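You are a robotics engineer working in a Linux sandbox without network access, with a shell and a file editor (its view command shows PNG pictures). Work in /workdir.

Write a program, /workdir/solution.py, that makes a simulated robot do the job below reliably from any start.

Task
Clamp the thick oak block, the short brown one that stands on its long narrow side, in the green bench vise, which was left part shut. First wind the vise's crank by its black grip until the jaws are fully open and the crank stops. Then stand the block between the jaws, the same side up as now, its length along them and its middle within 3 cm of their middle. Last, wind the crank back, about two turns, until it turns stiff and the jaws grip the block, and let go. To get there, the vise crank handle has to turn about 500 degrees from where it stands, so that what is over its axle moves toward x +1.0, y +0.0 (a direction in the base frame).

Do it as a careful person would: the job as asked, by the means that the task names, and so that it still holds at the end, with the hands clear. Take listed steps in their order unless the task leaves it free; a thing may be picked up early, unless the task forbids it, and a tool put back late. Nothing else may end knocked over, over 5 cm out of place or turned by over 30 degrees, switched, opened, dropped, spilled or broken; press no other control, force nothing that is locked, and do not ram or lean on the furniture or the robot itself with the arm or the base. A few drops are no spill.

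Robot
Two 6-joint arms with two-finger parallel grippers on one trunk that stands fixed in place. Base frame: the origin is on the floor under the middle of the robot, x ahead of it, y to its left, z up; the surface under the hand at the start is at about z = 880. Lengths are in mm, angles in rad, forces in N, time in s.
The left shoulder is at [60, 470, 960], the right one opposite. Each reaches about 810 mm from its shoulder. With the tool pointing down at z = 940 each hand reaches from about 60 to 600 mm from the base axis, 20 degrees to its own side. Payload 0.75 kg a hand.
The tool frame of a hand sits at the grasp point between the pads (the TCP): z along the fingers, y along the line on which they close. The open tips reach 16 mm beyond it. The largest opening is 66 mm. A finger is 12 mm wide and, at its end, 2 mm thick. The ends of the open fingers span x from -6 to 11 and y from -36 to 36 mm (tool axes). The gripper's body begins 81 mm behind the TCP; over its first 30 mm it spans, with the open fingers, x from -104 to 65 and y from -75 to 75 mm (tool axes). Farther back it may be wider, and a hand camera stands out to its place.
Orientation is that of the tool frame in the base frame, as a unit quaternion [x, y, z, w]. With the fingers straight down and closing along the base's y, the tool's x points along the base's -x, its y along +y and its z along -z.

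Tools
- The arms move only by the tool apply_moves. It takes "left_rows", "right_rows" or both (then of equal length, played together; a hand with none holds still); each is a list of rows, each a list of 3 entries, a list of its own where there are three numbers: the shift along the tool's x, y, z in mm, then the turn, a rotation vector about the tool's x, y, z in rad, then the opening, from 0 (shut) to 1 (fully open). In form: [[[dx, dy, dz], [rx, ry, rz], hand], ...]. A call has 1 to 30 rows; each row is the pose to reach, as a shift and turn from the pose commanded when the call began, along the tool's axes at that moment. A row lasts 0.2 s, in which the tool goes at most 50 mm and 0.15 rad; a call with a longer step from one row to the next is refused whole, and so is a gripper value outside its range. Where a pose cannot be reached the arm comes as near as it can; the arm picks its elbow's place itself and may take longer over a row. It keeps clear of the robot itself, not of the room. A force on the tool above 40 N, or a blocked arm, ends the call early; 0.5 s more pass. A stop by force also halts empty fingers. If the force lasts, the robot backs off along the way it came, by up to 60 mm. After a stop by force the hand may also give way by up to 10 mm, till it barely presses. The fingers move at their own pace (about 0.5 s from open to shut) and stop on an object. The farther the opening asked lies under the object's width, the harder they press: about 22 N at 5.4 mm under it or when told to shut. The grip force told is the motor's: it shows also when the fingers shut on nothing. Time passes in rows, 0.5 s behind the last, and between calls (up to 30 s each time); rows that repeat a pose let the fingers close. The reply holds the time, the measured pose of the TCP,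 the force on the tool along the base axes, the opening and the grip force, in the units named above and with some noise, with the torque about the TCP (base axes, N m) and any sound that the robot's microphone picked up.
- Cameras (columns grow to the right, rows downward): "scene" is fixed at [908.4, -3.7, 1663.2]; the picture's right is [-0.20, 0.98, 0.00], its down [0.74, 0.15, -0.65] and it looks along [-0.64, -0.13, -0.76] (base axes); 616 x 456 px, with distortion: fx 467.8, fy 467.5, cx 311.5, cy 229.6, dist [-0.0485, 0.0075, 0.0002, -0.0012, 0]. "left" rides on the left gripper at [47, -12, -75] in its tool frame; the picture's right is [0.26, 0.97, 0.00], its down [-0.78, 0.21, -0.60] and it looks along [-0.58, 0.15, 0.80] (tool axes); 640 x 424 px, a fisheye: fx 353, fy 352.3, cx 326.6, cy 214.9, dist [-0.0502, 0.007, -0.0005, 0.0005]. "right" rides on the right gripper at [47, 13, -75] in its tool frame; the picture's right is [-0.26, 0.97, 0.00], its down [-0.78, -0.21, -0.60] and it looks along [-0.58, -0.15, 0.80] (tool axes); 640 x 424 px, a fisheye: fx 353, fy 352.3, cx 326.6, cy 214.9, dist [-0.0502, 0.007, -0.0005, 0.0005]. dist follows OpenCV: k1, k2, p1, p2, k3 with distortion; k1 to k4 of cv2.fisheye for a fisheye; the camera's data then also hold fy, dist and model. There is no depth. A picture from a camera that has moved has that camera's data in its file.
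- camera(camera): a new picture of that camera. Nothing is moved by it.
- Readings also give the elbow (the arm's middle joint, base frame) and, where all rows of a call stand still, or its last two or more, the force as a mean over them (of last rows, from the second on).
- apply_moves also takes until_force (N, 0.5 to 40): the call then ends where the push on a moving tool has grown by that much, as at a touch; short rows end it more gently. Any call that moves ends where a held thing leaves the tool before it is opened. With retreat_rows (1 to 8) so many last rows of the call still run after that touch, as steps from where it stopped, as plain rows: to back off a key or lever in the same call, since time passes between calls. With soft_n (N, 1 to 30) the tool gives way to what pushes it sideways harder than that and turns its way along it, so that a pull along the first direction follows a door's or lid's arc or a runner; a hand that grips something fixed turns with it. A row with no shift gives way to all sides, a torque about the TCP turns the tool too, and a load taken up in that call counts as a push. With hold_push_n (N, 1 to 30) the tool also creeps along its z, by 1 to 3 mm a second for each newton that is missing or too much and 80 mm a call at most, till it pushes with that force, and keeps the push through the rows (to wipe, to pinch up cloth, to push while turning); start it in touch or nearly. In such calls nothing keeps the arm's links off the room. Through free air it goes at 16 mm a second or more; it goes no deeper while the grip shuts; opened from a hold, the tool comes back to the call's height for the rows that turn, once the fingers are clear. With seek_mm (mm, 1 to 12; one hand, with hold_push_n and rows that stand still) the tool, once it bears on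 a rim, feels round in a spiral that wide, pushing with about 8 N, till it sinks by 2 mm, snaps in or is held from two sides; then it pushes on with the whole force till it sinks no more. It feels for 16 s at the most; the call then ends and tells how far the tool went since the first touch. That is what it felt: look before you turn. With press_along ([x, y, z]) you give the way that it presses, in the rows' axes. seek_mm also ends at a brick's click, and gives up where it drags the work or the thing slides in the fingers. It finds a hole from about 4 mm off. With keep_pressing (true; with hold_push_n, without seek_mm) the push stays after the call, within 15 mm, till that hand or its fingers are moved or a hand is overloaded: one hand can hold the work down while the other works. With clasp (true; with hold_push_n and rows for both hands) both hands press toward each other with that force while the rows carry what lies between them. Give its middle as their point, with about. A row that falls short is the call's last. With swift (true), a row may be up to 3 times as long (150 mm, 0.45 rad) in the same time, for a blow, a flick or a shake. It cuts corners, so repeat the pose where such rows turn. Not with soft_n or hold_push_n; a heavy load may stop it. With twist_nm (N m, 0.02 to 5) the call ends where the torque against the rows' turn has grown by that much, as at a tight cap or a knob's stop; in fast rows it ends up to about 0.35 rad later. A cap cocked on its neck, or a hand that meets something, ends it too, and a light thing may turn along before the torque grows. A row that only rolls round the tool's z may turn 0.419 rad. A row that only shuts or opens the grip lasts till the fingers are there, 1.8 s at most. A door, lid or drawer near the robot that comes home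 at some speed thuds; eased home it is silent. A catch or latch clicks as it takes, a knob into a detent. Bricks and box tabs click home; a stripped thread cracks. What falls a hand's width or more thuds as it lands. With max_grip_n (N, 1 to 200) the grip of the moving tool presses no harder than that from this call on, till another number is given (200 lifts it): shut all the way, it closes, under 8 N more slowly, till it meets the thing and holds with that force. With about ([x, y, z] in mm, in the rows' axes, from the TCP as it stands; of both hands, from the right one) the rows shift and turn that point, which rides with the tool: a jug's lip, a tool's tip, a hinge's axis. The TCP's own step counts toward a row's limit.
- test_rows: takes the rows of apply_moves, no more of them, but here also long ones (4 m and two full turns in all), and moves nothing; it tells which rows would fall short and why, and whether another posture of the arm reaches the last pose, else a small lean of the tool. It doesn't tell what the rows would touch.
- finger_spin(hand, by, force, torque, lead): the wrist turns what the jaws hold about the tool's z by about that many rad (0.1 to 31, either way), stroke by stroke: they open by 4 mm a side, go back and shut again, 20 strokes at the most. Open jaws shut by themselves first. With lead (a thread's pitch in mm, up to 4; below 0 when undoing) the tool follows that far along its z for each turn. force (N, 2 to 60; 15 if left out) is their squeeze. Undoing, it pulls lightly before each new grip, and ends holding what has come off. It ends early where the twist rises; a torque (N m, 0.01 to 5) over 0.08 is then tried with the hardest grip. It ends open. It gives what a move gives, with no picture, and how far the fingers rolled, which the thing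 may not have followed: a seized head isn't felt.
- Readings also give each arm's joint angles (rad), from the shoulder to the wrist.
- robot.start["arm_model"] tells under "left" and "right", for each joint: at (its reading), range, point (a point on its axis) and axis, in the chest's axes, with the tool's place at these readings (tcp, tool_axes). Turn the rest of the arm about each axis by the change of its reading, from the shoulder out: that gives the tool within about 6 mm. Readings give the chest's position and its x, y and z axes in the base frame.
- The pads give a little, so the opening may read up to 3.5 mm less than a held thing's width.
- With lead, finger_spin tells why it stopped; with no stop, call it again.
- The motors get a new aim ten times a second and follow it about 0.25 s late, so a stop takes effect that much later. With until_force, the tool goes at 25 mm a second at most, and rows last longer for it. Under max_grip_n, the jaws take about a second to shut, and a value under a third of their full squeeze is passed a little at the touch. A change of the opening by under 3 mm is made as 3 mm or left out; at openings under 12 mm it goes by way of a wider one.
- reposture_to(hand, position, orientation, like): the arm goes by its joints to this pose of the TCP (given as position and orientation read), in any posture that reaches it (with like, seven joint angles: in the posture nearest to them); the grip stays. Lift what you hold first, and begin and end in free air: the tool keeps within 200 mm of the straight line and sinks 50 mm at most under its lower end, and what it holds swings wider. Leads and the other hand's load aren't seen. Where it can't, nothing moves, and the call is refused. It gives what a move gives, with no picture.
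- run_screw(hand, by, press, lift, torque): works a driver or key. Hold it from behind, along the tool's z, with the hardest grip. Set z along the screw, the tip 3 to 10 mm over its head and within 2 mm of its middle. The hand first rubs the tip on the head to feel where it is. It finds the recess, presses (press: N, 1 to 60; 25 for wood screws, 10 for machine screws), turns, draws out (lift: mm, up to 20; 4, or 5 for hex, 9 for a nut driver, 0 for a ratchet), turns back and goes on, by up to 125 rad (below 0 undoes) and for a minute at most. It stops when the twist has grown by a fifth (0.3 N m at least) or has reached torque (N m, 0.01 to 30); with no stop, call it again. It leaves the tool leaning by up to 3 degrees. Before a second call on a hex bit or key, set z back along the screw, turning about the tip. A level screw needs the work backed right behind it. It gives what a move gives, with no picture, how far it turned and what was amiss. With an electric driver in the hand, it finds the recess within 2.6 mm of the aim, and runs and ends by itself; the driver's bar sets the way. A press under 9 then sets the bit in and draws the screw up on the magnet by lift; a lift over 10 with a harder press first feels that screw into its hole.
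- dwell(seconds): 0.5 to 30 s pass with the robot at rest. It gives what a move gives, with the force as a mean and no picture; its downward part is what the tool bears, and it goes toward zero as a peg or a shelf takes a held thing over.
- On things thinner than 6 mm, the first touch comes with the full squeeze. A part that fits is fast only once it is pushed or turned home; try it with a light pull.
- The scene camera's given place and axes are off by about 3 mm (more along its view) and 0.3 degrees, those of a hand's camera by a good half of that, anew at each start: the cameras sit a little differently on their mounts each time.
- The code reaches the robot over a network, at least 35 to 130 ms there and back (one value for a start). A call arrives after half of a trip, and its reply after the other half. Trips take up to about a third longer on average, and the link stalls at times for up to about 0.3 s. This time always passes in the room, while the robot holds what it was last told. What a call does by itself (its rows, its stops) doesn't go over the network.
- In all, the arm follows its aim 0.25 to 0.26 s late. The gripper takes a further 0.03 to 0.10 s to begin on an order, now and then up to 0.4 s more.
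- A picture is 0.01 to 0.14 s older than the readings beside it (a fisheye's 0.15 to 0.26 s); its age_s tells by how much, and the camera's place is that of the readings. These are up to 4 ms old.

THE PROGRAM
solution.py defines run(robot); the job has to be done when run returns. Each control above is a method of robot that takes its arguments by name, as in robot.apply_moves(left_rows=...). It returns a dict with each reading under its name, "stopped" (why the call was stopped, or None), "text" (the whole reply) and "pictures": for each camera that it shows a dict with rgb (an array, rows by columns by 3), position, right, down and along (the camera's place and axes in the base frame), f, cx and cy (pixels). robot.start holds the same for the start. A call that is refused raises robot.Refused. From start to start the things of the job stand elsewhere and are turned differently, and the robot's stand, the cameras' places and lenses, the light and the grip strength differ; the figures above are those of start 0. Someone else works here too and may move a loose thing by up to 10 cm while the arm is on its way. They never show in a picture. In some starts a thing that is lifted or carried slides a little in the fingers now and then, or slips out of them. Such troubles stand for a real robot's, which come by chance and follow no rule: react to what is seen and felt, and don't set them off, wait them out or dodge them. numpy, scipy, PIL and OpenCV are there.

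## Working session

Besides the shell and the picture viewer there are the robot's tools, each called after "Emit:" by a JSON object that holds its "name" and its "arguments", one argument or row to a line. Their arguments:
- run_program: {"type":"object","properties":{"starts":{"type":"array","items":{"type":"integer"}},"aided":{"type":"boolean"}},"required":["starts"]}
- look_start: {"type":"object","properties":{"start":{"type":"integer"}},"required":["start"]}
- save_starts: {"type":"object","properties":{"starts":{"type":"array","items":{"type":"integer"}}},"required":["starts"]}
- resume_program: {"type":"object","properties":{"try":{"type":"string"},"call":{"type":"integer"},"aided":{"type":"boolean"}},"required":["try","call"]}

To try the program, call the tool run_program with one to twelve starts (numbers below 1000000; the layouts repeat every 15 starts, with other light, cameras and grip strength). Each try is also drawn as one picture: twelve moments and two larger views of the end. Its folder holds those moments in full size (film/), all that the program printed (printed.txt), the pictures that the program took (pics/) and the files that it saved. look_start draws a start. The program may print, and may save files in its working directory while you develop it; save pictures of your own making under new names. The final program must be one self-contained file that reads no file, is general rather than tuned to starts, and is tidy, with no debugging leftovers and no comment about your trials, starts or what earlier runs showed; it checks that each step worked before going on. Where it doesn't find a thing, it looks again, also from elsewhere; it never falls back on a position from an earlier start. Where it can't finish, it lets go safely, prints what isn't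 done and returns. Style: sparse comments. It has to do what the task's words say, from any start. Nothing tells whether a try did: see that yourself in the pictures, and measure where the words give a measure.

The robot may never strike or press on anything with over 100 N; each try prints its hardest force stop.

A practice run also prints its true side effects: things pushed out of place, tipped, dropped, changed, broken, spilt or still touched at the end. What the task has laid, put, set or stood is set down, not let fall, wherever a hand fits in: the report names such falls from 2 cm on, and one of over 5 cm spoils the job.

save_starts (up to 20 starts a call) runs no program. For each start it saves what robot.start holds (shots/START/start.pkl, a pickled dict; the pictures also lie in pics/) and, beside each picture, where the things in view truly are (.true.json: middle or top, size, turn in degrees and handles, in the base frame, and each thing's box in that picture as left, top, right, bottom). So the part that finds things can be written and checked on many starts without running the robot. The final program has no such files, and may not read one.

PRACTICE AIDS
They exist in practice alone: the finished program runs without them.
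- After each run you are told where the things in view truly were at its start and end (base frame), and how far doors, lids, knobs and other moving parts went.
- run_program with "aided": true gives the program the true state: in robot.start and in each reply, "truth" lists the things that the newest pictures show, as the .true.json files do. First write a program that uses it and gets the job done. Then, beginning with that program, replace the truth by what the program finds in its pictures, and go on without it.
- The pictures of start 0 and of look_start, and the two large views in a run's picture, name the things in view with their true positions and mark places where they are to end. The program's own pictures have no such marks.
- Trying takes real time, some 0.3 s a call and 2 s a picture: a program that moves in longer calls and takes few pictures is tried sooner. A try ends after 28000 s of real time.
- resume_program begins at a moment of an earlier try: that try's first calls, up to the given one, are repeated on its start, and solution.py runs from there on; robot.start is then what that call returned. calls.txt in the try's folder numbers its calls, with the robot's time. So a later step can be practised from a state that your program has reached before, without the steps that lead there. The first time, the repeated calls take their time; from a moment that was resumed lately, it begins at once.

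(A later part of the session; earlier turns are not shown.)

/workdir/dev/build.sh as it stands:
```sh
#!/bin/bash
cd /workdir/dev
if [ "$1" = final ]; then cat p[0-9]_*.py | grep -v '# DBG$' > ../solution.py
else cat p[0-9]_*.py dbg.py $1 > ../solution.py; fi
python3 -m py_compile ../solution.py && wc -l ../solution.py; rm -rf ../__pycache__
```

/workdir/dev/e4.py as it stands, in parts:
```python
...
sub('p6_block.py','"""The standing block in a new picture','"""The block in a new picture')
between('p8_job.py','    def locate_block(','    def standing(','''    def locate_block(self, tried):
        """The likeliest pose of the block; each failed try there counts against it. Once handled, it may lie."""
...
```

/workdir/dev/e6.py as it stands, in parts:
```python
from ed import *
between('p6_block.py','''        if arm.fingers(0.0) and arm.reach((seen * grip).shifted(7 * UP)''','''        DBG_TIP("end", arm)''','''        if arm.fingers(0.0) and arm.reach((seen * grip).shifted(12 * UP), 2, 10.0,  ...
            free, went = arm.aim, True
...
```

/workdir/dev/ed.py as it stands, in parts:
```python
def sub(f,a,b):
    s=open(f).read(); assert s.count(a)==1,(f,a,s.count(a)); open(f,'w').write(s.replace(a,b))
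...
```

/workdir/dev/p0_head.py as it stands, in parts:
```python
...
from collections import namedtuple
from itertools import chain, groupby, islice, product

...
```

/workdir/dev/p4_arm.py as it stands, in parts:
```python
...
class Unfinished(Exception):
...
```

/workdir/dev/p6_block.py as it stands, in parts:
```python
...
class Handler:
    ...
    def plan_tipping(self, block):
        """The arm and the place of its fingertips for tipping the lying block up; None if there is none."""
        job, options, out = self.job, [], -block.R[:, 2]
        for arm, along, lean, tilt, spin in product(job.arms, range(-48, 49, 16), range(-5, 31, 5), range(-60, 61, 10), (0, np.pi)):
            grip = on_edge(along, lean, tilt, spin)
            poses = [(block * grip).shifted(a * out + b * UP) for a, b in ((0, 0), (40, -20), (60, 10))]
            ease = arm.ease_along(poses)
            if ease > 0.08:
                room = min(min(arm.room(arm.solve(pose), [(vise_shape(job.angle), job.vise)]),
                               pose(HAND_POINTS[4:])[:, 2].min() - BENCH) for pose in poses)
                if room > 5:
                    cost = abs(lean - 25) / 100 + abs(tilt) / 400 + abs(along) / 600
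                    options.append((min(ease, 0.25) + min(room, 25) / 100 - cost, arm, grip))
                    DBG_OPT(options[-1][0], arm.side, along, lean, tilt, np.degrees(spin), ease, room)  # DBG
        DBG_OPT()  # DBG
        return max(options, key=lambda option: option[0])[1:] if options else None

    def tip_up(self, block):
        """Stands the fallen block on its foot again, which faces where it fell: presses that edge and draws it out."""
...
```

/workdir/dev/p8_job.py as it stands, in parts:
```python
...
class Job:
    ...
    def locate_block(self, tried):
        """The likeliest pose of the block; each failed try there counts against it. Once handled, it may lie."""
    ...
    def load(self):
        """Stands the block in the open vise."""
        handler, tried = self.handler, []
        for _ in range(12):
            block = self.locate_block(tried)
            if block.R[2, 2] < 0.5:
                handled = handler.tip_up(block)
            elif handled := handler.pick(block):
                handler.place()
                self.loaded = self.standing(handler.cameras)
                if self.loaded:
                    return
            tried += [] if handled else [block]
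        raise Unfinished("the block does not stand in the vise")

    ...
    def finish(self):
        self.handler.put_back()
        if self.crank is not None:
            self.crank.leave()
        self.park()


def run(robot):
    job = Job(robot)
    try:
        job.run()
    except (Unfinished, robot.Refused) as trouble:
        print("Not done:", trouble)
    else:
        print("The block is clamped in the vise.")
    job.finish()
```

```bash
cd /workdir/dev; cat p1_shape.py p2_view.py p3_find.py dbg.py; cat lg.sh
```

```text
# ---------------------------------------------------------------- shapes

OTHER, GREEN, BLACK, OAK = range(4)
Box = namedtuple("Box", "lo hi r kind link", defaults=(0,))
Rod = namedtuple("Rod", "a b r kind link", defaults=(0,))

# Vise frame: on the bench under the middle of the open jaws, x toward the crank, z up.
# The crank's angle counts from the open stop, where the grip stands over the axle.
LEAD = 6.0 / (2 * np.pi)
AXLE_Z, CRANK_R, GRIP_X = 60.0, 80.0, 185.0
SLIDE_Z, JAW_Z = 80.0, 135.0
BLOCK = np.array([140.0, 38.0, 85.0])


def slab(x0, x1, half, z0, z1, r=0, kind=OTHER, link=0):
    return Box(np.array([x0, -half, z0], float), np.array([x1, half, z1], float), r, kind, link)


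BENCH_SHAPE = [slab(-1500, 95, 1500, -45, 0)]
IN_JAWS = [slab(-22, 16, BLOCK[0] / 2, SLIDE_Z, SLIDE_Z + BLOCK[2])]


def crank_point(angle, x=GRIP_X, r=CRANK_R):
    return np.array([x - LEAD * angle, r * np.sin(angle), AXLE_Z + r * np.cos(angle)])


def vise_shape(angle):
    """Base, body, anvil, fixed jaw, slide, moving jaw, spindle, crank bar and grip."""
    dx = -LEAD * angle
    return [
        slab(-161, 10, 75.5, 0, 13, 3, GREEN), slab(-153, -27, 40, 13, 84, 5, GREEN),
        slab(-149.5, -81, 34.7, 85, 98.5),
        slab(-70, -29.5, 60, 86, 134.5, 6, GREEN), slab(-29.7, -25.3, 59.7, 104.5, 134),
        slab(-27, 35, 20, 41, 79),
        slab(25.3 + dx, 29.7 + dx, 59.7, 104.5, 134, 0, OTHER, 1), slab(29 + dx, 65 + dx, 60, 86, 134.5, 6, GREEN, 1),
        slab(35 + dx, 87.5 + dx, 28, 30, 89, 8, GREEN, 1),
        Rod(crank_point(angle, 85.5, 0), crank_point(angle, 168.8, 0), 13, OTHER, 1),
        Rod(crank_point(angle, 158.2, -60), crank_point(angle, 158.2, 88), 5, OTHER, 2),
        Rod(crank_point(angle, 159), crank_point(angle, 204), 10, BLACK, 2),
    ]


def block_shape(_=0.0):
    return [Box(-BLOCK / 2, BLOCK / 2, 0, OAK)]


def cast(parts, eye, rays):
    """Distance at which each ray enters each part (inf where it misses)."""
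    out = np.full((len(parts), len(rays)), np.inf)
    rays = np.where(np.abs(rays) < 1e-9, 1e-9, rays)
    for i, part in enumerate(parts):
        if isinstance(part, Box):
            t0, t1 = (part.lo + 0.2 * part.r - eye) / rays, (part.hi - 0.2 * part.r - eye) / rays
            near, far = np.minimum(t0, t1).max(1), np.maximum(t0, t1).min(1)
        else:
            axis, o = unit(part.b - part.a), eye - part.a
            along = rays @ axis + 1e-12
            d, e = rays - np.outer(along, axis), o - (o @ axis) * axis
            a, b = (d * d).sum(1) + 1e-12, d @ e
            disc = b * b - a * (e @ e - part.r ** 2)
            root = np.sqrt(np.maximum(disc, 0))
            t0, t1 = -(o @ axis) / along, (norm(part.b - part.a) - o @ axis) / along
            near = np.maximum((-b - root) / a, np.minimum(t0, t1))
            far = np.where(disc > 0, np.minimum((-b + root) / a, np.maximum(t0, t1)), -np.inf)
        hit = (near < far) & (far > 0)
        out[i, hit] = near[hit]
    return out


def contours(part, eye, pitch):
    """Yields points, tangents and outward normals of a part's edges, and whether they bound it."""
    def run(a, b):
        n = int(np.clip(norm(unit(b - eye) - unit(a - eye)) / pitch, 1, 40))
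        return a + np.outer((np.arange(n) + 0.5) / n, b - a), np.tile(unit(b - a), (n, 1))

    if isinstance(part, Rod):
        P, T = run(part.a, part.b)
        axis, side = T[0], unit(np.cross(T[0], part.a - eye))
        if norm(np.cross(axis, part.a - eye)) > 1.5 * part.r:
            for s in (side, -side):
                yield P + part.r * s, T, np.tile(s, (len(P), 1)), True
        for centre, face in ((part.a, -axis), (part.b, axis)):
            n = int(np.clip(6.3 * part.r / (pitch * norm(centre - eye)), 6, 48))
            w = np.arange(n)[:, None] * 2 * np.pi / n
            N = np.cos(w) * side + np.sin(w) * np.cross(axis, side)
            P = centre + part.r * N
            away = (((eye - P) * N).sum(1) < 0) == ((eye - centre) @ face > 0)
            yield P[away], np.cross(axis, N)[away], unit(N + face)[away], True
        return
    lo, hi = part.lo + part.r, part.hi - part.r
    for k in range(3):
        i, j = (k + 1) % 3, (k + 2) % 3
        for si, sj in ((-1, -1), (-1, 1), (1, -1), (1, 1)):
            a = lo.copy()
            a[i], a[j] = (hi if si > 0 else lo)[i], (hi if sj > 0 else lo)[j]
            faces = int((eye - a)[i] * si > part.r) + int((eye - a)[j] * sj > part.r)
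            if faces == 1 or (faces == 2 and part.r == 0):
                P, T = run(a, a + EYE[k] * (hi - lo)[k])
                n = unit(np.cross(EYE[k], a - eye))
                n *= np.sign(n[i] * si + n[j] * sj) or 1
                yield P + part.r * n, T, np.tile(n, (len(P), 1)), faces == 1


Outline = namedtuple("Outline", "P T N kind link part piece")


def outline(parts, pose, view, blockers=(), spacing=5.0):
    """The edge points of a shape that a camera sees, in the shape's frame."""
    eye = pose.inv()(view.pose.p)
    found = [(P, T, N, np.full(len(P), i), np.full(len(P), bounds))
             for i, part in enumerate(parts) for P, T, N, bounds in contours(part, eye, spacing / view.f[0])]
    P, T, N, own, bounds = map(np.concatenate, zip(*found))
    piece = np.repeat(np.arange(len(found)), [len(item[0]) for item in found])
    reach, index = norm(P - eye), np.arange(len(P))
    rays = unit(P + N * np.maximum(0.6, 1.5 * reach / view.f[0])[:, None] - eye)
    hits, direct = cast(parts, eye, rays), cast(parts, eye, unit(P - N * 0.6 - eye))
    hits[own, index] = direct[own, index] = np.inf
    keep = (direct.min(0) > reach - 1) & (hits.min(0) > reach - 6)
    for shape, place in blockers:
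        keep &= cast(shape, place.inv()(view.pose.p), rays @ (place.R.T @ pose.R).T).min(0) > reach
    kinds = np.array([part.kind for part in parts])
    behind = np.where(np.isfinite(hits.min(0)), kinds[hits.argmin(0)], -1)
    keep &= ~((behind == GREEN) & (kinds[own] == GREEN))
    flip = bounds & (behind == GREEN) & (kinds[own] == OTHER)
    kind = np.where(flip, GREEN, np.where(bounds, kinds[own], OTHER))
    N = np.where(flip[:, None], -N, N)
    link = np.array([part.link for part in parts])[own]
    return Outline(*(a[keep] for a in (P, T, N, kind, link, own, piece)))


def cover(edge, evidence):
    """Evidence summed so that every edge counts alike and no strong one stands in for a missing one."""
    member = edge.piece[:, None] == np.unique(edge.piece)
    member = member[:, member.sum(0) > 1]
    return (np.minimum(evidence @ (member / member.sum(0)), 0.5) - 0.2).sum(-1)


# ---------------------------------------------------------------- pictures

# Where the open fingers stand in the left hand's picture, as angles from its axis.
FINGERS = ([(-.295, -.3), (-.295, -.2), (-.6, .52), (-.65, .62), (-1, .62), (-1, -.23), (-.76, -.21)],
           [(.32, -.15), (.77, .15), (1, .15), (1, .62), (.35, .62), (.27, -.065)])
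BINS = 16


def ramp(x, lo, hi):
    return np.clip((x - lo) / (hi - lo), 0, 1)


def sample(image, xy):
    flat = xy.reshape(len(xy), -1, 2).astype(np.float32)
    return cv2.remap(image, flat, None, cv2.INTER_LINEAR).reshape(xy.shape[:-1] + image.shape[2:])


class View:
    def __init__(self, picture, camera):
        self.camera, self.rgb = camera, picture["rgb"]
        axes = np.array([picture["right"], picture["down"], picture["along"]], float).T
        self.pose = Pose(picture["position"], Rotation.from_matrix(axes).as_matrix())
        self.f = np.array([picture["f"], picture.get("fy", picture["f"])])
        self.c = np.array([picture["cx"], picture["cy"]])
        self.dist = np.pad(np.array(picture.get("dist", []), float), (0, 5))
        self.fisheye = picture.get("model") == "fisheye"

        image = cv2.GaussianBlur(self.rgb.astype(np.float32), (0, 0), 0.9)
        self.tone = 20 * np.sqrt(image + 12)
        r, g, b = np.moveaxis(np.log(cv2.GaussianBlur(image, (0, 0), 0.8) + 8), 2, 0)
        green = ramp(g - r, 0.04, 0.16) * ramp(g - b, -0.25, -0.12) * ramp(g - b, 0.45, 0.3)
        black = ramp(image.mean(2), 160, 70)
        wood = ramp(r - g, 0.02, 0.08) * ramp(r - b, 0.08, 0.2) * ramp(r, 3.3, 3.8)
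        self.colour = np.dstack([np.ones_like(r), green, black, wood]).astype(np.float32)

        free = np.ones(r.shape, np.uint8)
        if camera != "scene":
            mirror = np.array([1 if camera == "left" else -1, 1])
            for finger in FINGERS:
                cv2.fillPoly(free, [(np.array(finger) * mirror * self.f + self.c).astype(np.int32)], 0)
            rows, cols = np.indices(r.shape)
            free[np.hypot((cols - self.c[0]) / self.f[0], (rows - self.c[1]) / self.f[1]) > 1.02] = 0
        self.free = cv2.erode(free, np.ones((7, 7)), borderValue=0).astype(np.float32)
        self.maps = {}

    def project(self, X):
        x, y, z = np.moveaxis(self.pose.inv()(X), -1, 0)
        k = self.dist
        if self.fisheye:
            r = np.hypot(x, y) + 1e-9
            t = np.arctan2(r, z)
            s = t * (1 + t * t * (k[0] + t * t * (k[1] + t * t * k[2]))) / r
            return np.stack([x * s, y * s], -1) * self.f + self.c
        z = np.maximum(z, 1.0)
        a, b = x / z, y / z
        q = np.minimum(a * a + b * b, 2.0)
        s = 1 + q * (k[0] + q * (k[1] + q * k[4]))
        return np.stack([a * s + 2 * k[2] * a * b + k[3] * (q + 2 * a * a),
                         b * s + k[2] * (q + 2 * b * b) + 2 * k[3] * a * b], -1) * self.f + self.c

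    def lookup(self, image, xy, *lead):
        col = np.clip(xy[..., 0] + 0.5, 0, image.shape[-1] - 1).astype(int)
        row = np.clip(xy[..., 1] + 0.5, 0, image.shape[-2] - 1).astype(int)
        return image[(*lead, row, col)]

    def normals(self, edge, pose):
        xy = self.project(pose(edge.P))
        t = unit(self.project(pose(edge.P + 0.2 * edge.T)) - xy)
        n = np.stack([-t[:, 1], t[:, 0]], -1)
        out = self.project(pose(edge.P + 0.2 * edge.N)) - xy
        return xy, n * np.where((n * out).sum(1) < 0, -1, 1)[:, None]

    @staticmethod
    def evidence(across, along, inside, outside, kind):
        """How much a colour step looks like the edge of a thing of this kind."""
        step = across / (across + 5.0) * across ** 2 / (across ** 2 + 2 * along ** 2 + 1e-3)
        trust = np.choose(kind, [0.55, 1.0, 1.0, 1.0])
        return step * trust * inside * (1 - np.choose(kind, [0.0, 1.0, 0.4, 0.0]) * outside)

    def edge_maps(self, slack):
        """Edge evidence by kind and direction, spread by slack pixels."""
        if slack not in self.maps:
            gx, gy = (cv2.Sobel(self.tone, -1, *d) / 8 for d in ((1, 0), (0, 1)))
            xx, xy, yy = (cv2.blur((a * b).sum(2), (2, 2)) for a, b in ((gx, gx), (gx, gy), (gy, gy)))
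            maps = np.zeros((4, BINS) + xx.shape, np.float32)
            disc = cv2.getStructuringElement(cv2.MORPH_ELLIPSE, (slack + 1, slack + 1))
            for k in range(BINS):
                c, s = float(np.cos(k * 2 * np.pi / BINS)), float(np.sin(k * 2 * np.pi / BINS))
                across = np.maximum(c * c * xx + 2 * c * s * xy + s * s * yy, 0)
                across, along = np.sqrt(across), np.sqrt(np.maximum(xx + yy - across, 0))
                inside, outside = (np.roll(self.colour, (round(d * s), round(d * c)), (0, 1)) for d in (3, -3))
                for kind in range(4):
                    e = self.evidence(across, along, inside[..., kind], outside[..., kind], kind)
                    e = cv2.GaussianBlur(cv2.dilate(e.astype(np.float32), disc), (0, 0), slack / 2)
                    maps[kind, k] = np.where(self.free, e, 0.18)
            self.maps[slack] = maps
        return self.maps[slack]

    def rough(self, edge, pose, points, slack):
        """Evidence at each point of many placings (rows of points) of one outline."""
        n = self.normals(edge, pose)[1]
        bins = np.round(np.arctan2(n[:, 1], n[:, 0]) * BINS / (2 * np.pi)).astype(int) % BINS
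        return self.lookup(self.edge_maps(slack), self.project(points), edge.kind, bins)

    def profiles(self, xy, n, kind, span):
        """Edge peaks along each normal: their offsets and their evidence."""
        s = np.arange(-span - 3, span + 4.0)
        line = xy[:, None] + s[:, None] * n[:, None]
        t = np.stack([-n[:, 1], n[:, 0]], -1)[:, None] * 1.5
        left, mid, right = (sample(self.tone, line + d * t) for d in (-1, 0, 1))
        mean = (left + mid + right) / 3
        g = norm(mean[:, 2:] - mean[:, :-2]) / 2
        before, across, after = g[:, 1:-3], g[:, 2:-2], g[:, 3:-1]
        along = norm(right - left)[:, 3:-3] / 3
        colour = sample(self.colour, line)[np.arange(len(xy)), :, kind]
        e = self.evidence(across, along, colour[:, :-6], colour[:, 6:], kind[:, None])
        e *= (across >= before) & (across > after) & (sample(self.free, line)[:, 3:-3] > 0.9)
        fine = 0.5 * (before - after) / np.minimum(before - 2 * across + after, -1e-6)
        return s[3:-3] + np.clip(fine, -0.5, 0.5), e


# ---------------------------------------------------------------- fitting shapes to pictures

Fit = namedtuple("Fit", "pose angle score match cover count spread")


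def freedoms(pose, shift=(0, 0, 0), tilt=(0, 0, 0), about=None, crank=0.0):
    """Standard deviations (mm, degrees; the pose's axes) as columns of turn, shift and crank angle."""
    lever = np.zeros(3) if about is None else pose.p - about
    cols = [np.r_[0, 0, 0, axis * s, 0] for axis, s in zip(pose.R.T, shift) if s]
    cols += [np.r_[axis, np.cross(axis, lever), 0] * rad(s) for axis, s in zip(pose.R.T, tilt) if s]
    cols += [np.r_[np.zeros(6), rad(crank)]] if crank else []
    return np.array(cols).T


def varied(pose, angle, step):
    return Pose(pose.p + step[3:6], rot(step[:3]) @ pose.R), angle + step[6]


def crank_rates(edge):
    swing = np.cross([-1.0, 0, 0], edge.P - UP * AXLE_Z) * (edge.link == 2)[:, None]
    return swing - np.outer(edge.link > 0, EYE[0]) * LEAD


def refine(view, shape, pose0, angle0, S, x, blockers=(), widths=(7, 4, 2.5, 1.5, 1.0)):
    """Draws a shape's outline onto the picture's edges, holding it to its prior (pose0, angle0, S)."""
    x, info = x.copy(), np.eye(len(x))
    for width in widths:
        pose, angle = varied(pose0, angle0, S @ x)
        edge = outline(shape(angle), pose, view, blockers)
        xy, n = view.normals(edge, pose)
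        seen = view.lookup(view.free, xy) > 0
        if seen.sum() < 12:
            return Fit(pose, angle, -1.0, 0.0, 0.0, 0, S)
        edge, xy, n = Outline(*(a[seen] for a in edge)), xy[seen], n[seen]
        offsets, e = view.profiles(xy, n, edge.kind, int(3 * width + 2))
        X = pose(edge.P)
        G = np.stack([((view.project(X + 0.1 * d) - xy) * n).sum(1) * 10 for d in EYE], 1)
        J = np.column_stack([np.cross(X - pose.p, G), G, (crank_rates(edge) @ pose.R.T * G).sum(1)]) @ S
        dx = np.zeros_like(x)
        for _ in range(5):
            w = e ** 2 * np.exp(-0.5 * ((offsets - (J @ dx)[:, None]) / width) ** 2)
            total = w.sum(1)
            aim = (w * offsets).sum(1) / (total + 1e-9)
            weight = total / (total + 0.08) * 0.3 / width ** 2
            info = np.eye(len(x)) + J.T @ (J * weight[:, None])
            dx = np.linalg.solve(info, J.T @ (weight * aim) - x)
        x += dx
    match = (e * np.exp(-0.5 * ((offsets - (J @ dx)[:, None]) / 1.3) ** 2)).max(1)
    spread = S @ np.linalg.cholesky(np.linalg.inv(info))
    score = (match - 0.12).sum() - 0.5 * x @ x
    return Fit(*varied(pose0, angle0, S @ x), score, match.mean(), cover(edge, match), len(match), spread)


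def search(view, shape, pose, angle, S, blockers=(), draws=4000, keep=5):
    """Best fit of a shape near a guess: random placings are scored, the best ones refined."""
    edge = outline(shape(angle), pose, view, blockers, spacing=9.0)
    if len(edge.P) < 6:
        return Fit(pose, angle, -1.0, 0.0, 0.0, 0, S)
    rng = np.random.default_rng(0)
    rates = crank_rates(edge)

    def scores(xs, slack):
        steps = xs @ S.T
        local = edge.P + steps[:, 6, None, None] * rates
        turns = Rotation.from_rotvec(steps[:, :3]).as_matrix() @ pose.R
        points = local @ turns.transpose(0, 2, 1) + (pose.p + steps[:, 3:6])[:, None]
        return (view.rough(edge, pose, points, slack) - 0.18).sum(1) - 0.25 * (xs * xs).sum(1)

    slack = 4 if view.camera == "scene" else 8
    xs = rng.normal(size=(draws, S.shape[1]))
    xs = xs[np.argsort(-scores(xs, slack))[:24]]
    for scale in (0.35, 0.2, 0.12):
        tries = xs[:, None] + scale * rng.normal(size=(len(xs), 50, len(xs[0]))) * (np.arange(50) > 0)[:, None]
        got = scores(tries.reshape(-1, len(xs[0])), slack).reshape(len(xs), 50)
        xs, best = tries[np.arange(len(xs)), got.argmax(1)], got.max(1)
    starts, marks = [np.zeros(S.shape[1])], []
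    for x in xs[np.argsort(-best)]:
        mark = view.project(varied(pose, angle, S @ x)[0](edge.P))
        if len(marks) < keep and all(norm(mark - m).mean() > slack for m in marks):
            marks.append(mark)
            starts.append(x)
    return max((refine(view, shape, pose, angle, S, x, blockers) for x in starts), key=lambda fit: fit.score)


def crank_support(view, pose, angle):
    """Edge evidence for the crank's bar and grip at this angle."""
    parts = vise_shape(angle)
    edge = outline(parts[-2:], pose, view, [(parts[:-2] + BENCH_SHAPE, pose)])
    xy, n = view.normals(edge, pose)
    use = view.lookup(view.free, xy) > 0
    if use.sum() < 8:
        return 0.0
    offsets, e = view.profiles(xy[use], n[use], np.full(use.sum(), OTHER), 5)
    return ((e * np.exp(-0.5 * (offsets / 2.0) ** 2)).max(1) - 0.12).sum()


BLOCK_POINTS = np.vstack([grid(np.linspace(-70, 70, 8), (-19, 19), z) for z in (-42.5, -14, 14, 42.5)])
STANDING, LYING = Pose(UP * BLOCK[2] / 2), Pose(UP * BLOCK[1] / 2, rot([np.pi / 2, 0, 0]))


def best_places(view, shape, angle, poses, offsets):
    """For each pose of a shape, the best of the given offsets."""
    places = []
    for pose in poses:
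        edge = outline(shape(angle), pose, view, spacing=7.0)
        edge = Outline(*(a[edge.link < 2] for a in edge))
        got = view.rough(edge, pose, pose(edge.P) + offsets[:, None], 4 if view.camera == "scene" else 8)
        got = cover(edge, got) if shape is block_shape else (got - 0.18).sum(1)
        places.append((got.max(), pose.shifted(offsets[got.argmax()])))
    return places


def spaced(places, count, apart, turn=0.3):
    kept = []
    for _, pose in sorted(places, key=lambda place: -place[0]):
        if all(pose.gap(other)[0] > apart or pose.gap(other)[1] > turn for other in kept):
            kept.append(pose)
            if len(kept) == count:
                break
    return kept


def loose(view, pose, shift, yaw, crank=0.0):
    """Freedoms of a thing on the bench, with the camera's own error added."""
    own = freedoms(Pose(pose.p), (shift, shift, 0), (0, 0, yaw), crank=crank)
    error = (2.5, 0.3) if view.camera == "scene" else (6.0, 3.0)
    return merged(own, freedoms(pose, [error[0]] * 3, [error[1]] * 3, view.pose.p))


def merged(*sets):
    axes, sizes, _ = np.linalg.svd(np.hstack(sets), full_matrices=False)
    return (axes * sizes)[:, sizes > 1e-7]


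def find_vise(view, angle, blockers):
    """The vise anywhere in a picture."""
    spots = grid(range(100, 1000, 20), range(-900, 900, 20), BENCH + 60)
    body = spots[:, None] + grid(range(-60, 61, 20), range(-60, 61, 20))
    green = view.lookup(view.colour[..., GREEN] * view.free, view.project(body)).mean(1)
    offsets = grid(range(-54, 55, 6), range(-54, 55, 6))
    places = []
    for spot in spaced([(g, Pose(p)) for g, p in zip(green, spots) if g > 0.12], 3, 130):
        poses = [upright(*spot.p, yaw) * Pose([55, 0, -60]) for yaw in rad(np.arange(0, 360, 9))]
        places += best_places(view, vise_shape, angle, poses, offsets)
    fits = [search(view, vise_shape, pose, angle, loose(view, pose, 8, 5), blockers, 500, 2)
            for pose in spaced(places, 5, 25)]
    return max(fits, key=lambda fit: fit.score, default=None)


def woodiness(view, pose, blockers):
    """The share of the block's visible part that has the colour of wood."""
    points = pose(0.8 * BLOCK_POINTS)
    xy, rays = view.project(points), unit(points - view.pose.p)
    seen = view.lookup(view.free, xy) > 0
    for shape, at in blockers:
        seen &= cast(shape, at.inv()(view.pose.p), rays @ at.R).min(0) > norm(points - view.pose.p)
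    return np.mean(view.lookup(view.colour[..., OAK], xy[seen]) > 0.5) if seen.any() else 0.0


def find_block(view, vise, blockers, rest, centre, radius):
    """Fits of the block, standing or lying, on this part of the bench."""
    tiles = grid(range(200, 950, 90), range(-810, 811, 90), BENCH)
    offsets = grid(range(-45, 45, 5), range(-45, 45, 5))
    wood = view.lookup(view.colour[..., OAK] * view.free, view.project(tiles[:, None] + offsets + rest.p)).mean(1)
    places = []
    for tile in tiles[(wood > 0.1) & (vise.inv()(tiles)[:, 0] < 140) & (norm((tiles - centre)[:, :2]) < radius)]:
        poses = [upright(*tile, yaw) * rest for yaw in rad(np.arange(0, 180, 10))]
        places += best_places(view, block_shape, 0.0, poses, offsets)
    fits = [search(view, block_shape, pose, 0.0, loose(view, pose, 6, 5), blockers, 300, 1)
            for pose in spaced(places, 30, 20)]
    return [fit for fit in fits if fit.count > 20 and woodiness(view, fit.pose, blockers) > 0.65]


import pickle, os
np.set_printoptions(precision=1,suppress=True,linewidth=200)
import sys
def LOG(*a):
    f=sys.stdout if 'dv' in sys.modules else open('log.txt','a')
    print(*[round(float(x),2) if isinstance(x,(float,np.floating)) else x for x in a],file=f); f.flush()
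_N=[0]; TRUTH={}
def DBG_KEEP(job,reply,camera):
    _N[0]+=1; TRUTH.clear(); TRUTH.update({t['name']:t for t in reply.get('truth',[])})
    arms={a.side:(a.pose.p,a.pose.R,a.q,a.width) for a in job.arms}
    pickle.dump(dict(reply={k:v for k,v in reply.items() if k!='arm_model'},arms=arms,angle=job.angle,vise=None if job.vise is None else (job.vise.p,job.vise.R)),open('k%03d_%s.pkl'%(_N[0],camera),'wb'))
def DBG_DRAW(view,items,tag=''):
    im=np.ascontiguousarray(view.rgb[...,::-1])
    for parts,pose,*bl in items:
        e=outline(parts,pose,view,bl[0] if bl else ()); xy=view.project(pose(e.P))
        for p,kd in zip(xy,e.kind):
            if np.abs(p).max()<2000: cv2.circle(im,tuple(p.round().astype(int)),1,[(255,255,0),(0,0,255),(0,255,255),(255,0,0)][kd],-1)
    cv2.imwrite('o%03d_%s%s.jpg'%(_N[0],view.camera,tag),im)
def DBG_SIGHT(job,arm,view,fit,grip):
    g=crank_point(fit.angle); h=TRUTH.get('vise crank handle')
    LOG('  sight',_N[0],'m %.2f n %d grip %.2f'%(fit.match,fit.count,grip),'ang %.1f (was %.1f)'%(np.degrees(fit.angle),np.degrees(job.angle)),'true',h and h['now'],'err',fit.pose(g)-job.vise(g),np.degrees(rotvec(fit.pose.R@job.vise.R.T)))
    DBG_DRAW(view,[(vise_shape(fit.angle),fit.pose,[(BENCH_SHAPE+IN_JAWS*job.loaded,fit.pose)])])
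def RESUME(robot,start):
    s=pickle.load(open('/workdir/shots/%d/start.pkl'%start,'rb'))
    if 'arm_model' in robot.start and 'pictures' in robot.start and len(robot.start['pictures'])==3 and robot.start['clock']<0.5: return Job(robot)
    now=robot.apply_moves(left_rows=[[[0,0,0],[0,0,0],1.0]]) if 'left_position' not in robot.start else robot.start
    keep=robot.start
    robot.start=s
    job=Job(robot)
    for a in job.arms: a.read(now); a.aim=a.pose; a.opening=1.0 if a.width>60 else 0.0
    return job
_REC=[]
def DBG_REPLY(arm,reply):
    _REC.append(dict(side=arm.side,aim=(arm.aim.p,arm.aim.R),qa=arm.solve(arm.aim,np.sign(arm.q[4])),q=arm.q,pose=(arm.pose.p,arm.pose.R),f=arm.force,t=reply[arm.side+'_torque'],stopped=reply['stopped'],w=arm.width,clock=reply['clock']))
    pickle.dump(_REC,open('rec.pkl','wb'))
    TRUTH.update({t['name']:t for t in reply.get('truth',[])})
    if reply['stopped'] or 'short' in reply['text']: LOG(arm.side,'REPLY',[l[:220] for l in reply['text'].split('\n') if ('short' in l or 'stop' in l) and not l.startswith('stops so')])
    for l in reply['text'].split('\n'):
        if 'sound' in l or 'heard' in l: LOG('SOUND',l[:200])
def DBG_TRUE(name,key): return TRUTH.get(name,{}).get(key)
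_O=[]
def DBG_OPT(*a):
    if a: _O.append(a); return
    for o in sorted(_O,reverse=True)[:1]: LOG('plan merit,side,tilt,turn,lean,share,ease,gap',*o)
    _O.clear()
def DBG_BLOCK(job,view,fit):
    bl=job.blockers(view.camera)
    LOG('  block',_N[0],view.camera,'s %.1f m %.2f c %.2f n %d'%(fit.score,fit.match,fit.cover,fit.count),'wood %.2f'%woodiness(view,fit.pose,bl),fit.pose.p,np.degrees(rotvec(fit.pose.R)),'true',DBG_TRUE('oak corner block','centre'),DBG_TRUE('oak corner block','yaw'))
    DBG_DRAW(view,[(block_shape(),fit.pose,bl)])
def DBG_ALIGN(job,view,fit,bl):
    LOG('  align',_N[0],view.camera,'m %.2f n %d ang %.0f'%(fit.match,fit.count,np.degrees(fit.angle)),fit.pose.p-job.vise.p,np.degrees(rotvec(fit.pose.R@job.vise.R.T)))
    DBG_DRAW(view,[(vise_shape(fit.angle),fit.pose,bl)])
def TRUE_VISE():
    h=TRUTH.get('vise crank handle')
    if h is None: return None
    u=unit(-np.array(h['axis'],float)); o=np.array(h['pivot'])-(90-LEAD*rad(h['now']))*u
    return upright(o[0],o[1],880,np.arctan2(u[1],u[0]))
def DBG_HELD(job,view,fit,before):
    rel=job.vise.inv()*fit.pose; V=TRUE_VISE(); c=DBG_TRUE('oak corner block','centre')
    r=rel.R@rot(-UP*np.sign(rel.yaw)*np.pi/2)
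    LOG('  held',_N[0],view.camera,'m %.2f c %.2f n %d w %.2f'%(fit.match,fit.cover,fit.count,woodiness(view,fit.pose,job.blockers(view.camera))),'rel',rel.p,np.degrees(rotvec(r)),'true',V and c and V.inv()(c),DBG_TRUE('oak corner block','yaw'),'sd',norm(job.vise.R.T@fit.spread[3:6]),np.degrees(norm(job.vise.R.T@fit.spread[:3])),'moved',fit.pose.p-before.p)
    DBG_DRAW(view,[(vise_shape(job.angle),job.vise,[(block_shape(),fit.pose)]+job.blockers(view.camera,False)),(block_shape(),fit.pose,job.blockers(view.camera))])
def DBG_CANDS(job,view,fits):
    fits=sorted(fits,key=lambda f:-f.cover)
    for f in fits[:3]: LOG('  cand',_N[0],view.camera,'c %.2f m %.2f n %d'%(f.cover,f.match,f.count),f.pose.p,np.degrees(f.pose.yaw),'true',DBG_TRUE('oak corner block','centre'))
    DBG_DRAW(view,[(block_shape(),f.pose) for f in fits[:1]])
def DBG_BEST(fits):
    c=DBG_TRUE('oak corner block','centre')
    return next(f for f in fits if c is None or norm(f.pose.p-c)<25).pose
def DBG_TIP(tag,arm):
    b=TRUTH.get('oak corner block',{}); LOG(' ',tag,arm.pose(FINGERTIPS),'lead',arm.aim.p-arm.pose.p,'F',arm.force,'block',b.get('centre'),b.get('yaw'),b.get('tilt'))
def SYNC(job):
    for a in job.arms: a.reposture(a.solve(a.pose.shifted(10*UP),np.sign(a.q[4])))
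#!/bin/bash
# short digest of the logs of a run
for d in /workdir/runs/$1_*; do echo "== $(basename $d)"; grep -E '^(seated|fold|INSERT|PICK|PUT|standing|post False|SOUND|WOUND|SLIP)|REPLY|FAILED|NO ROUTE|NOT THERE|refused' $d/log.txt | sed -E "s/REPLY \['stopped in row [0-9]+ \([a-z]+ hand\): (the force on the tool passed its limit)?/STOP/; s/\(the readings.*//; s/np.float64//g" | cut -c1-110 | tr '\n' '|'; echo; done
```

```bash
cd /workdir/dev; cp -r /workdir/dev /workdir/dev_bak6 2>/dev/null; cat ed.py; python3 - <<'E'
from ed import sub
sub('p6_block.py','range(-48, 49, 16), range(-5, 31, 5), range(-60, 61, 10), (0, np.pi)):','range(-48, 49, 16), (15, 20, 25, 30),\n                                                   range(-60, 61, 10), (0, np.pi)):')
sub('p8_job.py','''        handler, tried = self.handler, []
        for _ in range(12):
            block = self.locate_block(tried)
            if block.R[2, 2] < 0.5:
                handled = handler.tip_up(block)
''','''        handler, tried, tippings = self.handler, [], 0
        for _ in range(12):
            block = self.locate_block(tried)
            if block.R[2, 2] < 0.5:
                tippings += 1
                if tippings > 4:
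                    raise Unfinished("the block has fallen over and could not be stood up again")
                handled = handler.tip_up(block)
''')
sub('p8_job.py','''    job.finish()''','''    with suppress(robot.Refused):
        job.finish()''')
sub('p0_head.py','from itertools','from contextlib import suppress\nfrom itertools')
E
./build.sh; ls /workdir/runs | tail -30; ls /workdir/runs/*_start48 | grep -v -E '^(k|o)[0-9]'
```

```text
def sub(f,a,b):
    s=open(f).read(); assert s.count(a)==1,(f,a,s.count(a)); open(f,'w').write(s.replace(a,b))
def between(f,a,b,new):
    s=open(f).read(); i=s.index(a); j=s.index(b,i) if b else len(s); open(f,'w').write(s[:i]+new+s[j:])
1550 ../solution.py
013_start21
013_start22
013_start23
013_start24
013_start26
013_start27
014_start26
015_start41
016_start40
016_start42
016_start43
016_start44
016_start45
016_start46
016_start47
016_start48
017_start44
017_start48
018_start3
019_start3
020_start3
022_start44
023_start44
024_start44
025_start44
026_start44
027_start44
028_start0
028_start2
028_start3
/workdir/runs/016_start48:
calls.txt
film
film.png
log.txt
pics
printed.txt
rec.pkl
solution.py

/workdir/runs/017_start48:
calls.txt
film
film.png
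log.txt
pics
printed.txt
rec.pkl
solution.py
```

Emit:
{"name": "run_program", "arguments": {
  "starts": [49]
}}

```text
start 49: the program ran to its end; ended at 534 s after 310 calls; force stops 1, the hardest at 40 N; side effects: none; picture: runs/029_start49/film.png
truly, at the start (base frame, mm): vise crank handle middle [295.0, 211.0, 925.0], turned to 500.0 degrees (shut 0.0, open 2880.0); oak corner block middle [560.0, 267.0, 922.0], turned 45.0 degrees; vise jaws top [405.0, 118.0, 960.0], turned -135.0 degrees; vise sliding jaw middle [385.0, 138.0, 960.0], slid to 8.3 (shut 0.0, open 48.0)
truly, at the end (base frame, mm): vise crank handle middle [301.0, 212.0, 958.0], turned to 742.2 degrees (shut 0.0, open 2880.0); oak corner block middle [402.0, 117.0, 1003.0], turned 45.0 degrees; vise sliding jaw middle [388.0, 135.0, 960.0], slid to 12.4 (shut 0.0, open 48.0)
truly, parts that move: vise crank handle turns from 0 (shut) to 2880 (open) degrees: 500 at the start, -0 to 742.4 on the way, 742.2 at the end; vise sliding jaw slides from 0 (shut) to 48 (open) mm: 8.3 at the start, 0 to 12.4 on the way, 12.4 at the end
The block is clamped in the vise.
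```

View /workdir/runs/029_start49/film.png

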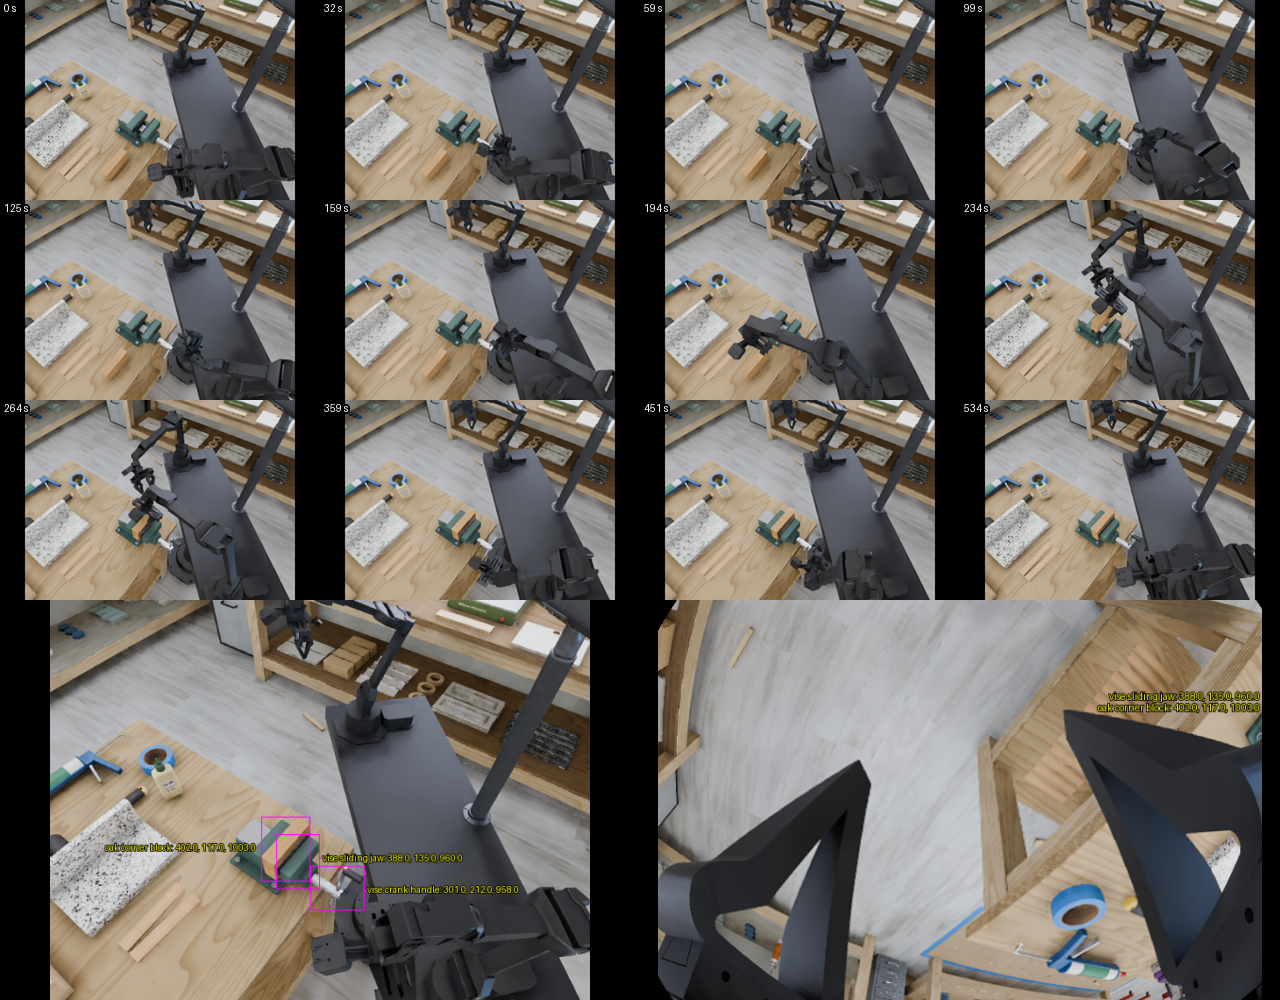

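```bash
cd /workdir/dev; ./lg.sh 029; grep -E '^(  cand|  block|grasp|plan|over|carry)' ../runs/029_start49/log.txt | cut -c1-200; cat ../runs/016_start48/printed.txt
```

```text
== 029_start49
left STOP at 40 N |WOUND 2.62|seated [-4.1  2.3  4.5]|standing right 0.56 128 [ 0.7 -3.5 -0.5]|left NO ROUTE [ 1.8 -0.   2.2 -0.8  1.4  1.1] [-0.   0.6  2.2  1.2  1.9 -1.2]|  TAKE FAILED (20, (1.6794934729531192)) 66.1|WOUND 742.01|standing left 0.45 84 [ 2.5  7.7 -0.2]|
  cand 10 scene c 1.07 m 0.40 n 50 [562.1 272.6 922.1] 43.69 true None
  cand 10 scene c 1.02 m 0.41 n 50 [561.7 272.6 922.8] 45.18 true None
  cand 10 scene c 0.68 m 0.28 n 40 [858.4 334.7 923.4] 44.04 true None
  cand 11 left c 1.80 m 0.42 n 118 [562.6 273.2 919.2] 45.07 true None
  cand 11 left c 1.78 m 0.42 n 118 [562.6 273.2 919. ] 44.86 true None
  cand 11 left c 0.74 m 0.40 n 22 [ 832.2 -140.4  929.7] 140.18 true None
plan merit,side,tilt,turn,lean,share,ease,gap 0.71 left 15.0 -1.57 10 0 0.35 25 10.0
  block 12 left s 45.2 m 0.49 c 1.56 n 123 wood 1.00 [556.  274.1 918.9] [ 0.7  1.7 47.5] true None None
  block 13 left s 21.7 m 0.39 c 0.50 n 82 wood 1.00 [559.9 272.3 920.9] [ 0.7  1.5 48.5] true None None
  block 14 left s 21.7 m 0.39 c 0.50 n 82 wood 1.00 [560.2 272.7 920.6] [ 0.8  1.5 48.3] true None None
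grasp off [-2.2 -0.2 -2.3] [560.2 272.7 920.6] [ 0.5  0.7  1.  -0.2  1.5  1.3] lead [0.4 1.7 7.6]
carry [0.5 0.  3.1] [ 0.1  1.4 10.7] [ 0.5  0.7  0.9 -0.2  1.6  1.3] [-14.5   7.2  -9.2] 37.8 None
carry [ 0.4  0.8 -0.7] [-7.2  3.7 23.4] [ 0.5  0.4  0.8 -0.3  1.9  1.2] [  0.4   1.2 -12.9] 37.8 None
carry [0.1 0.2 0.2] [-5.9  5.5 16.7] [ 0.9  0.3  1.  -0.3  1.7  1.7] [ 18.2 -22.1  11.7] 37.8 None
over 83.0 [6.9 3.  6.7]
over 83.0 [1.1 1.  2.4]
over 64.0 [0.4 1.  1.1]
The block is clamped in the vise.
```

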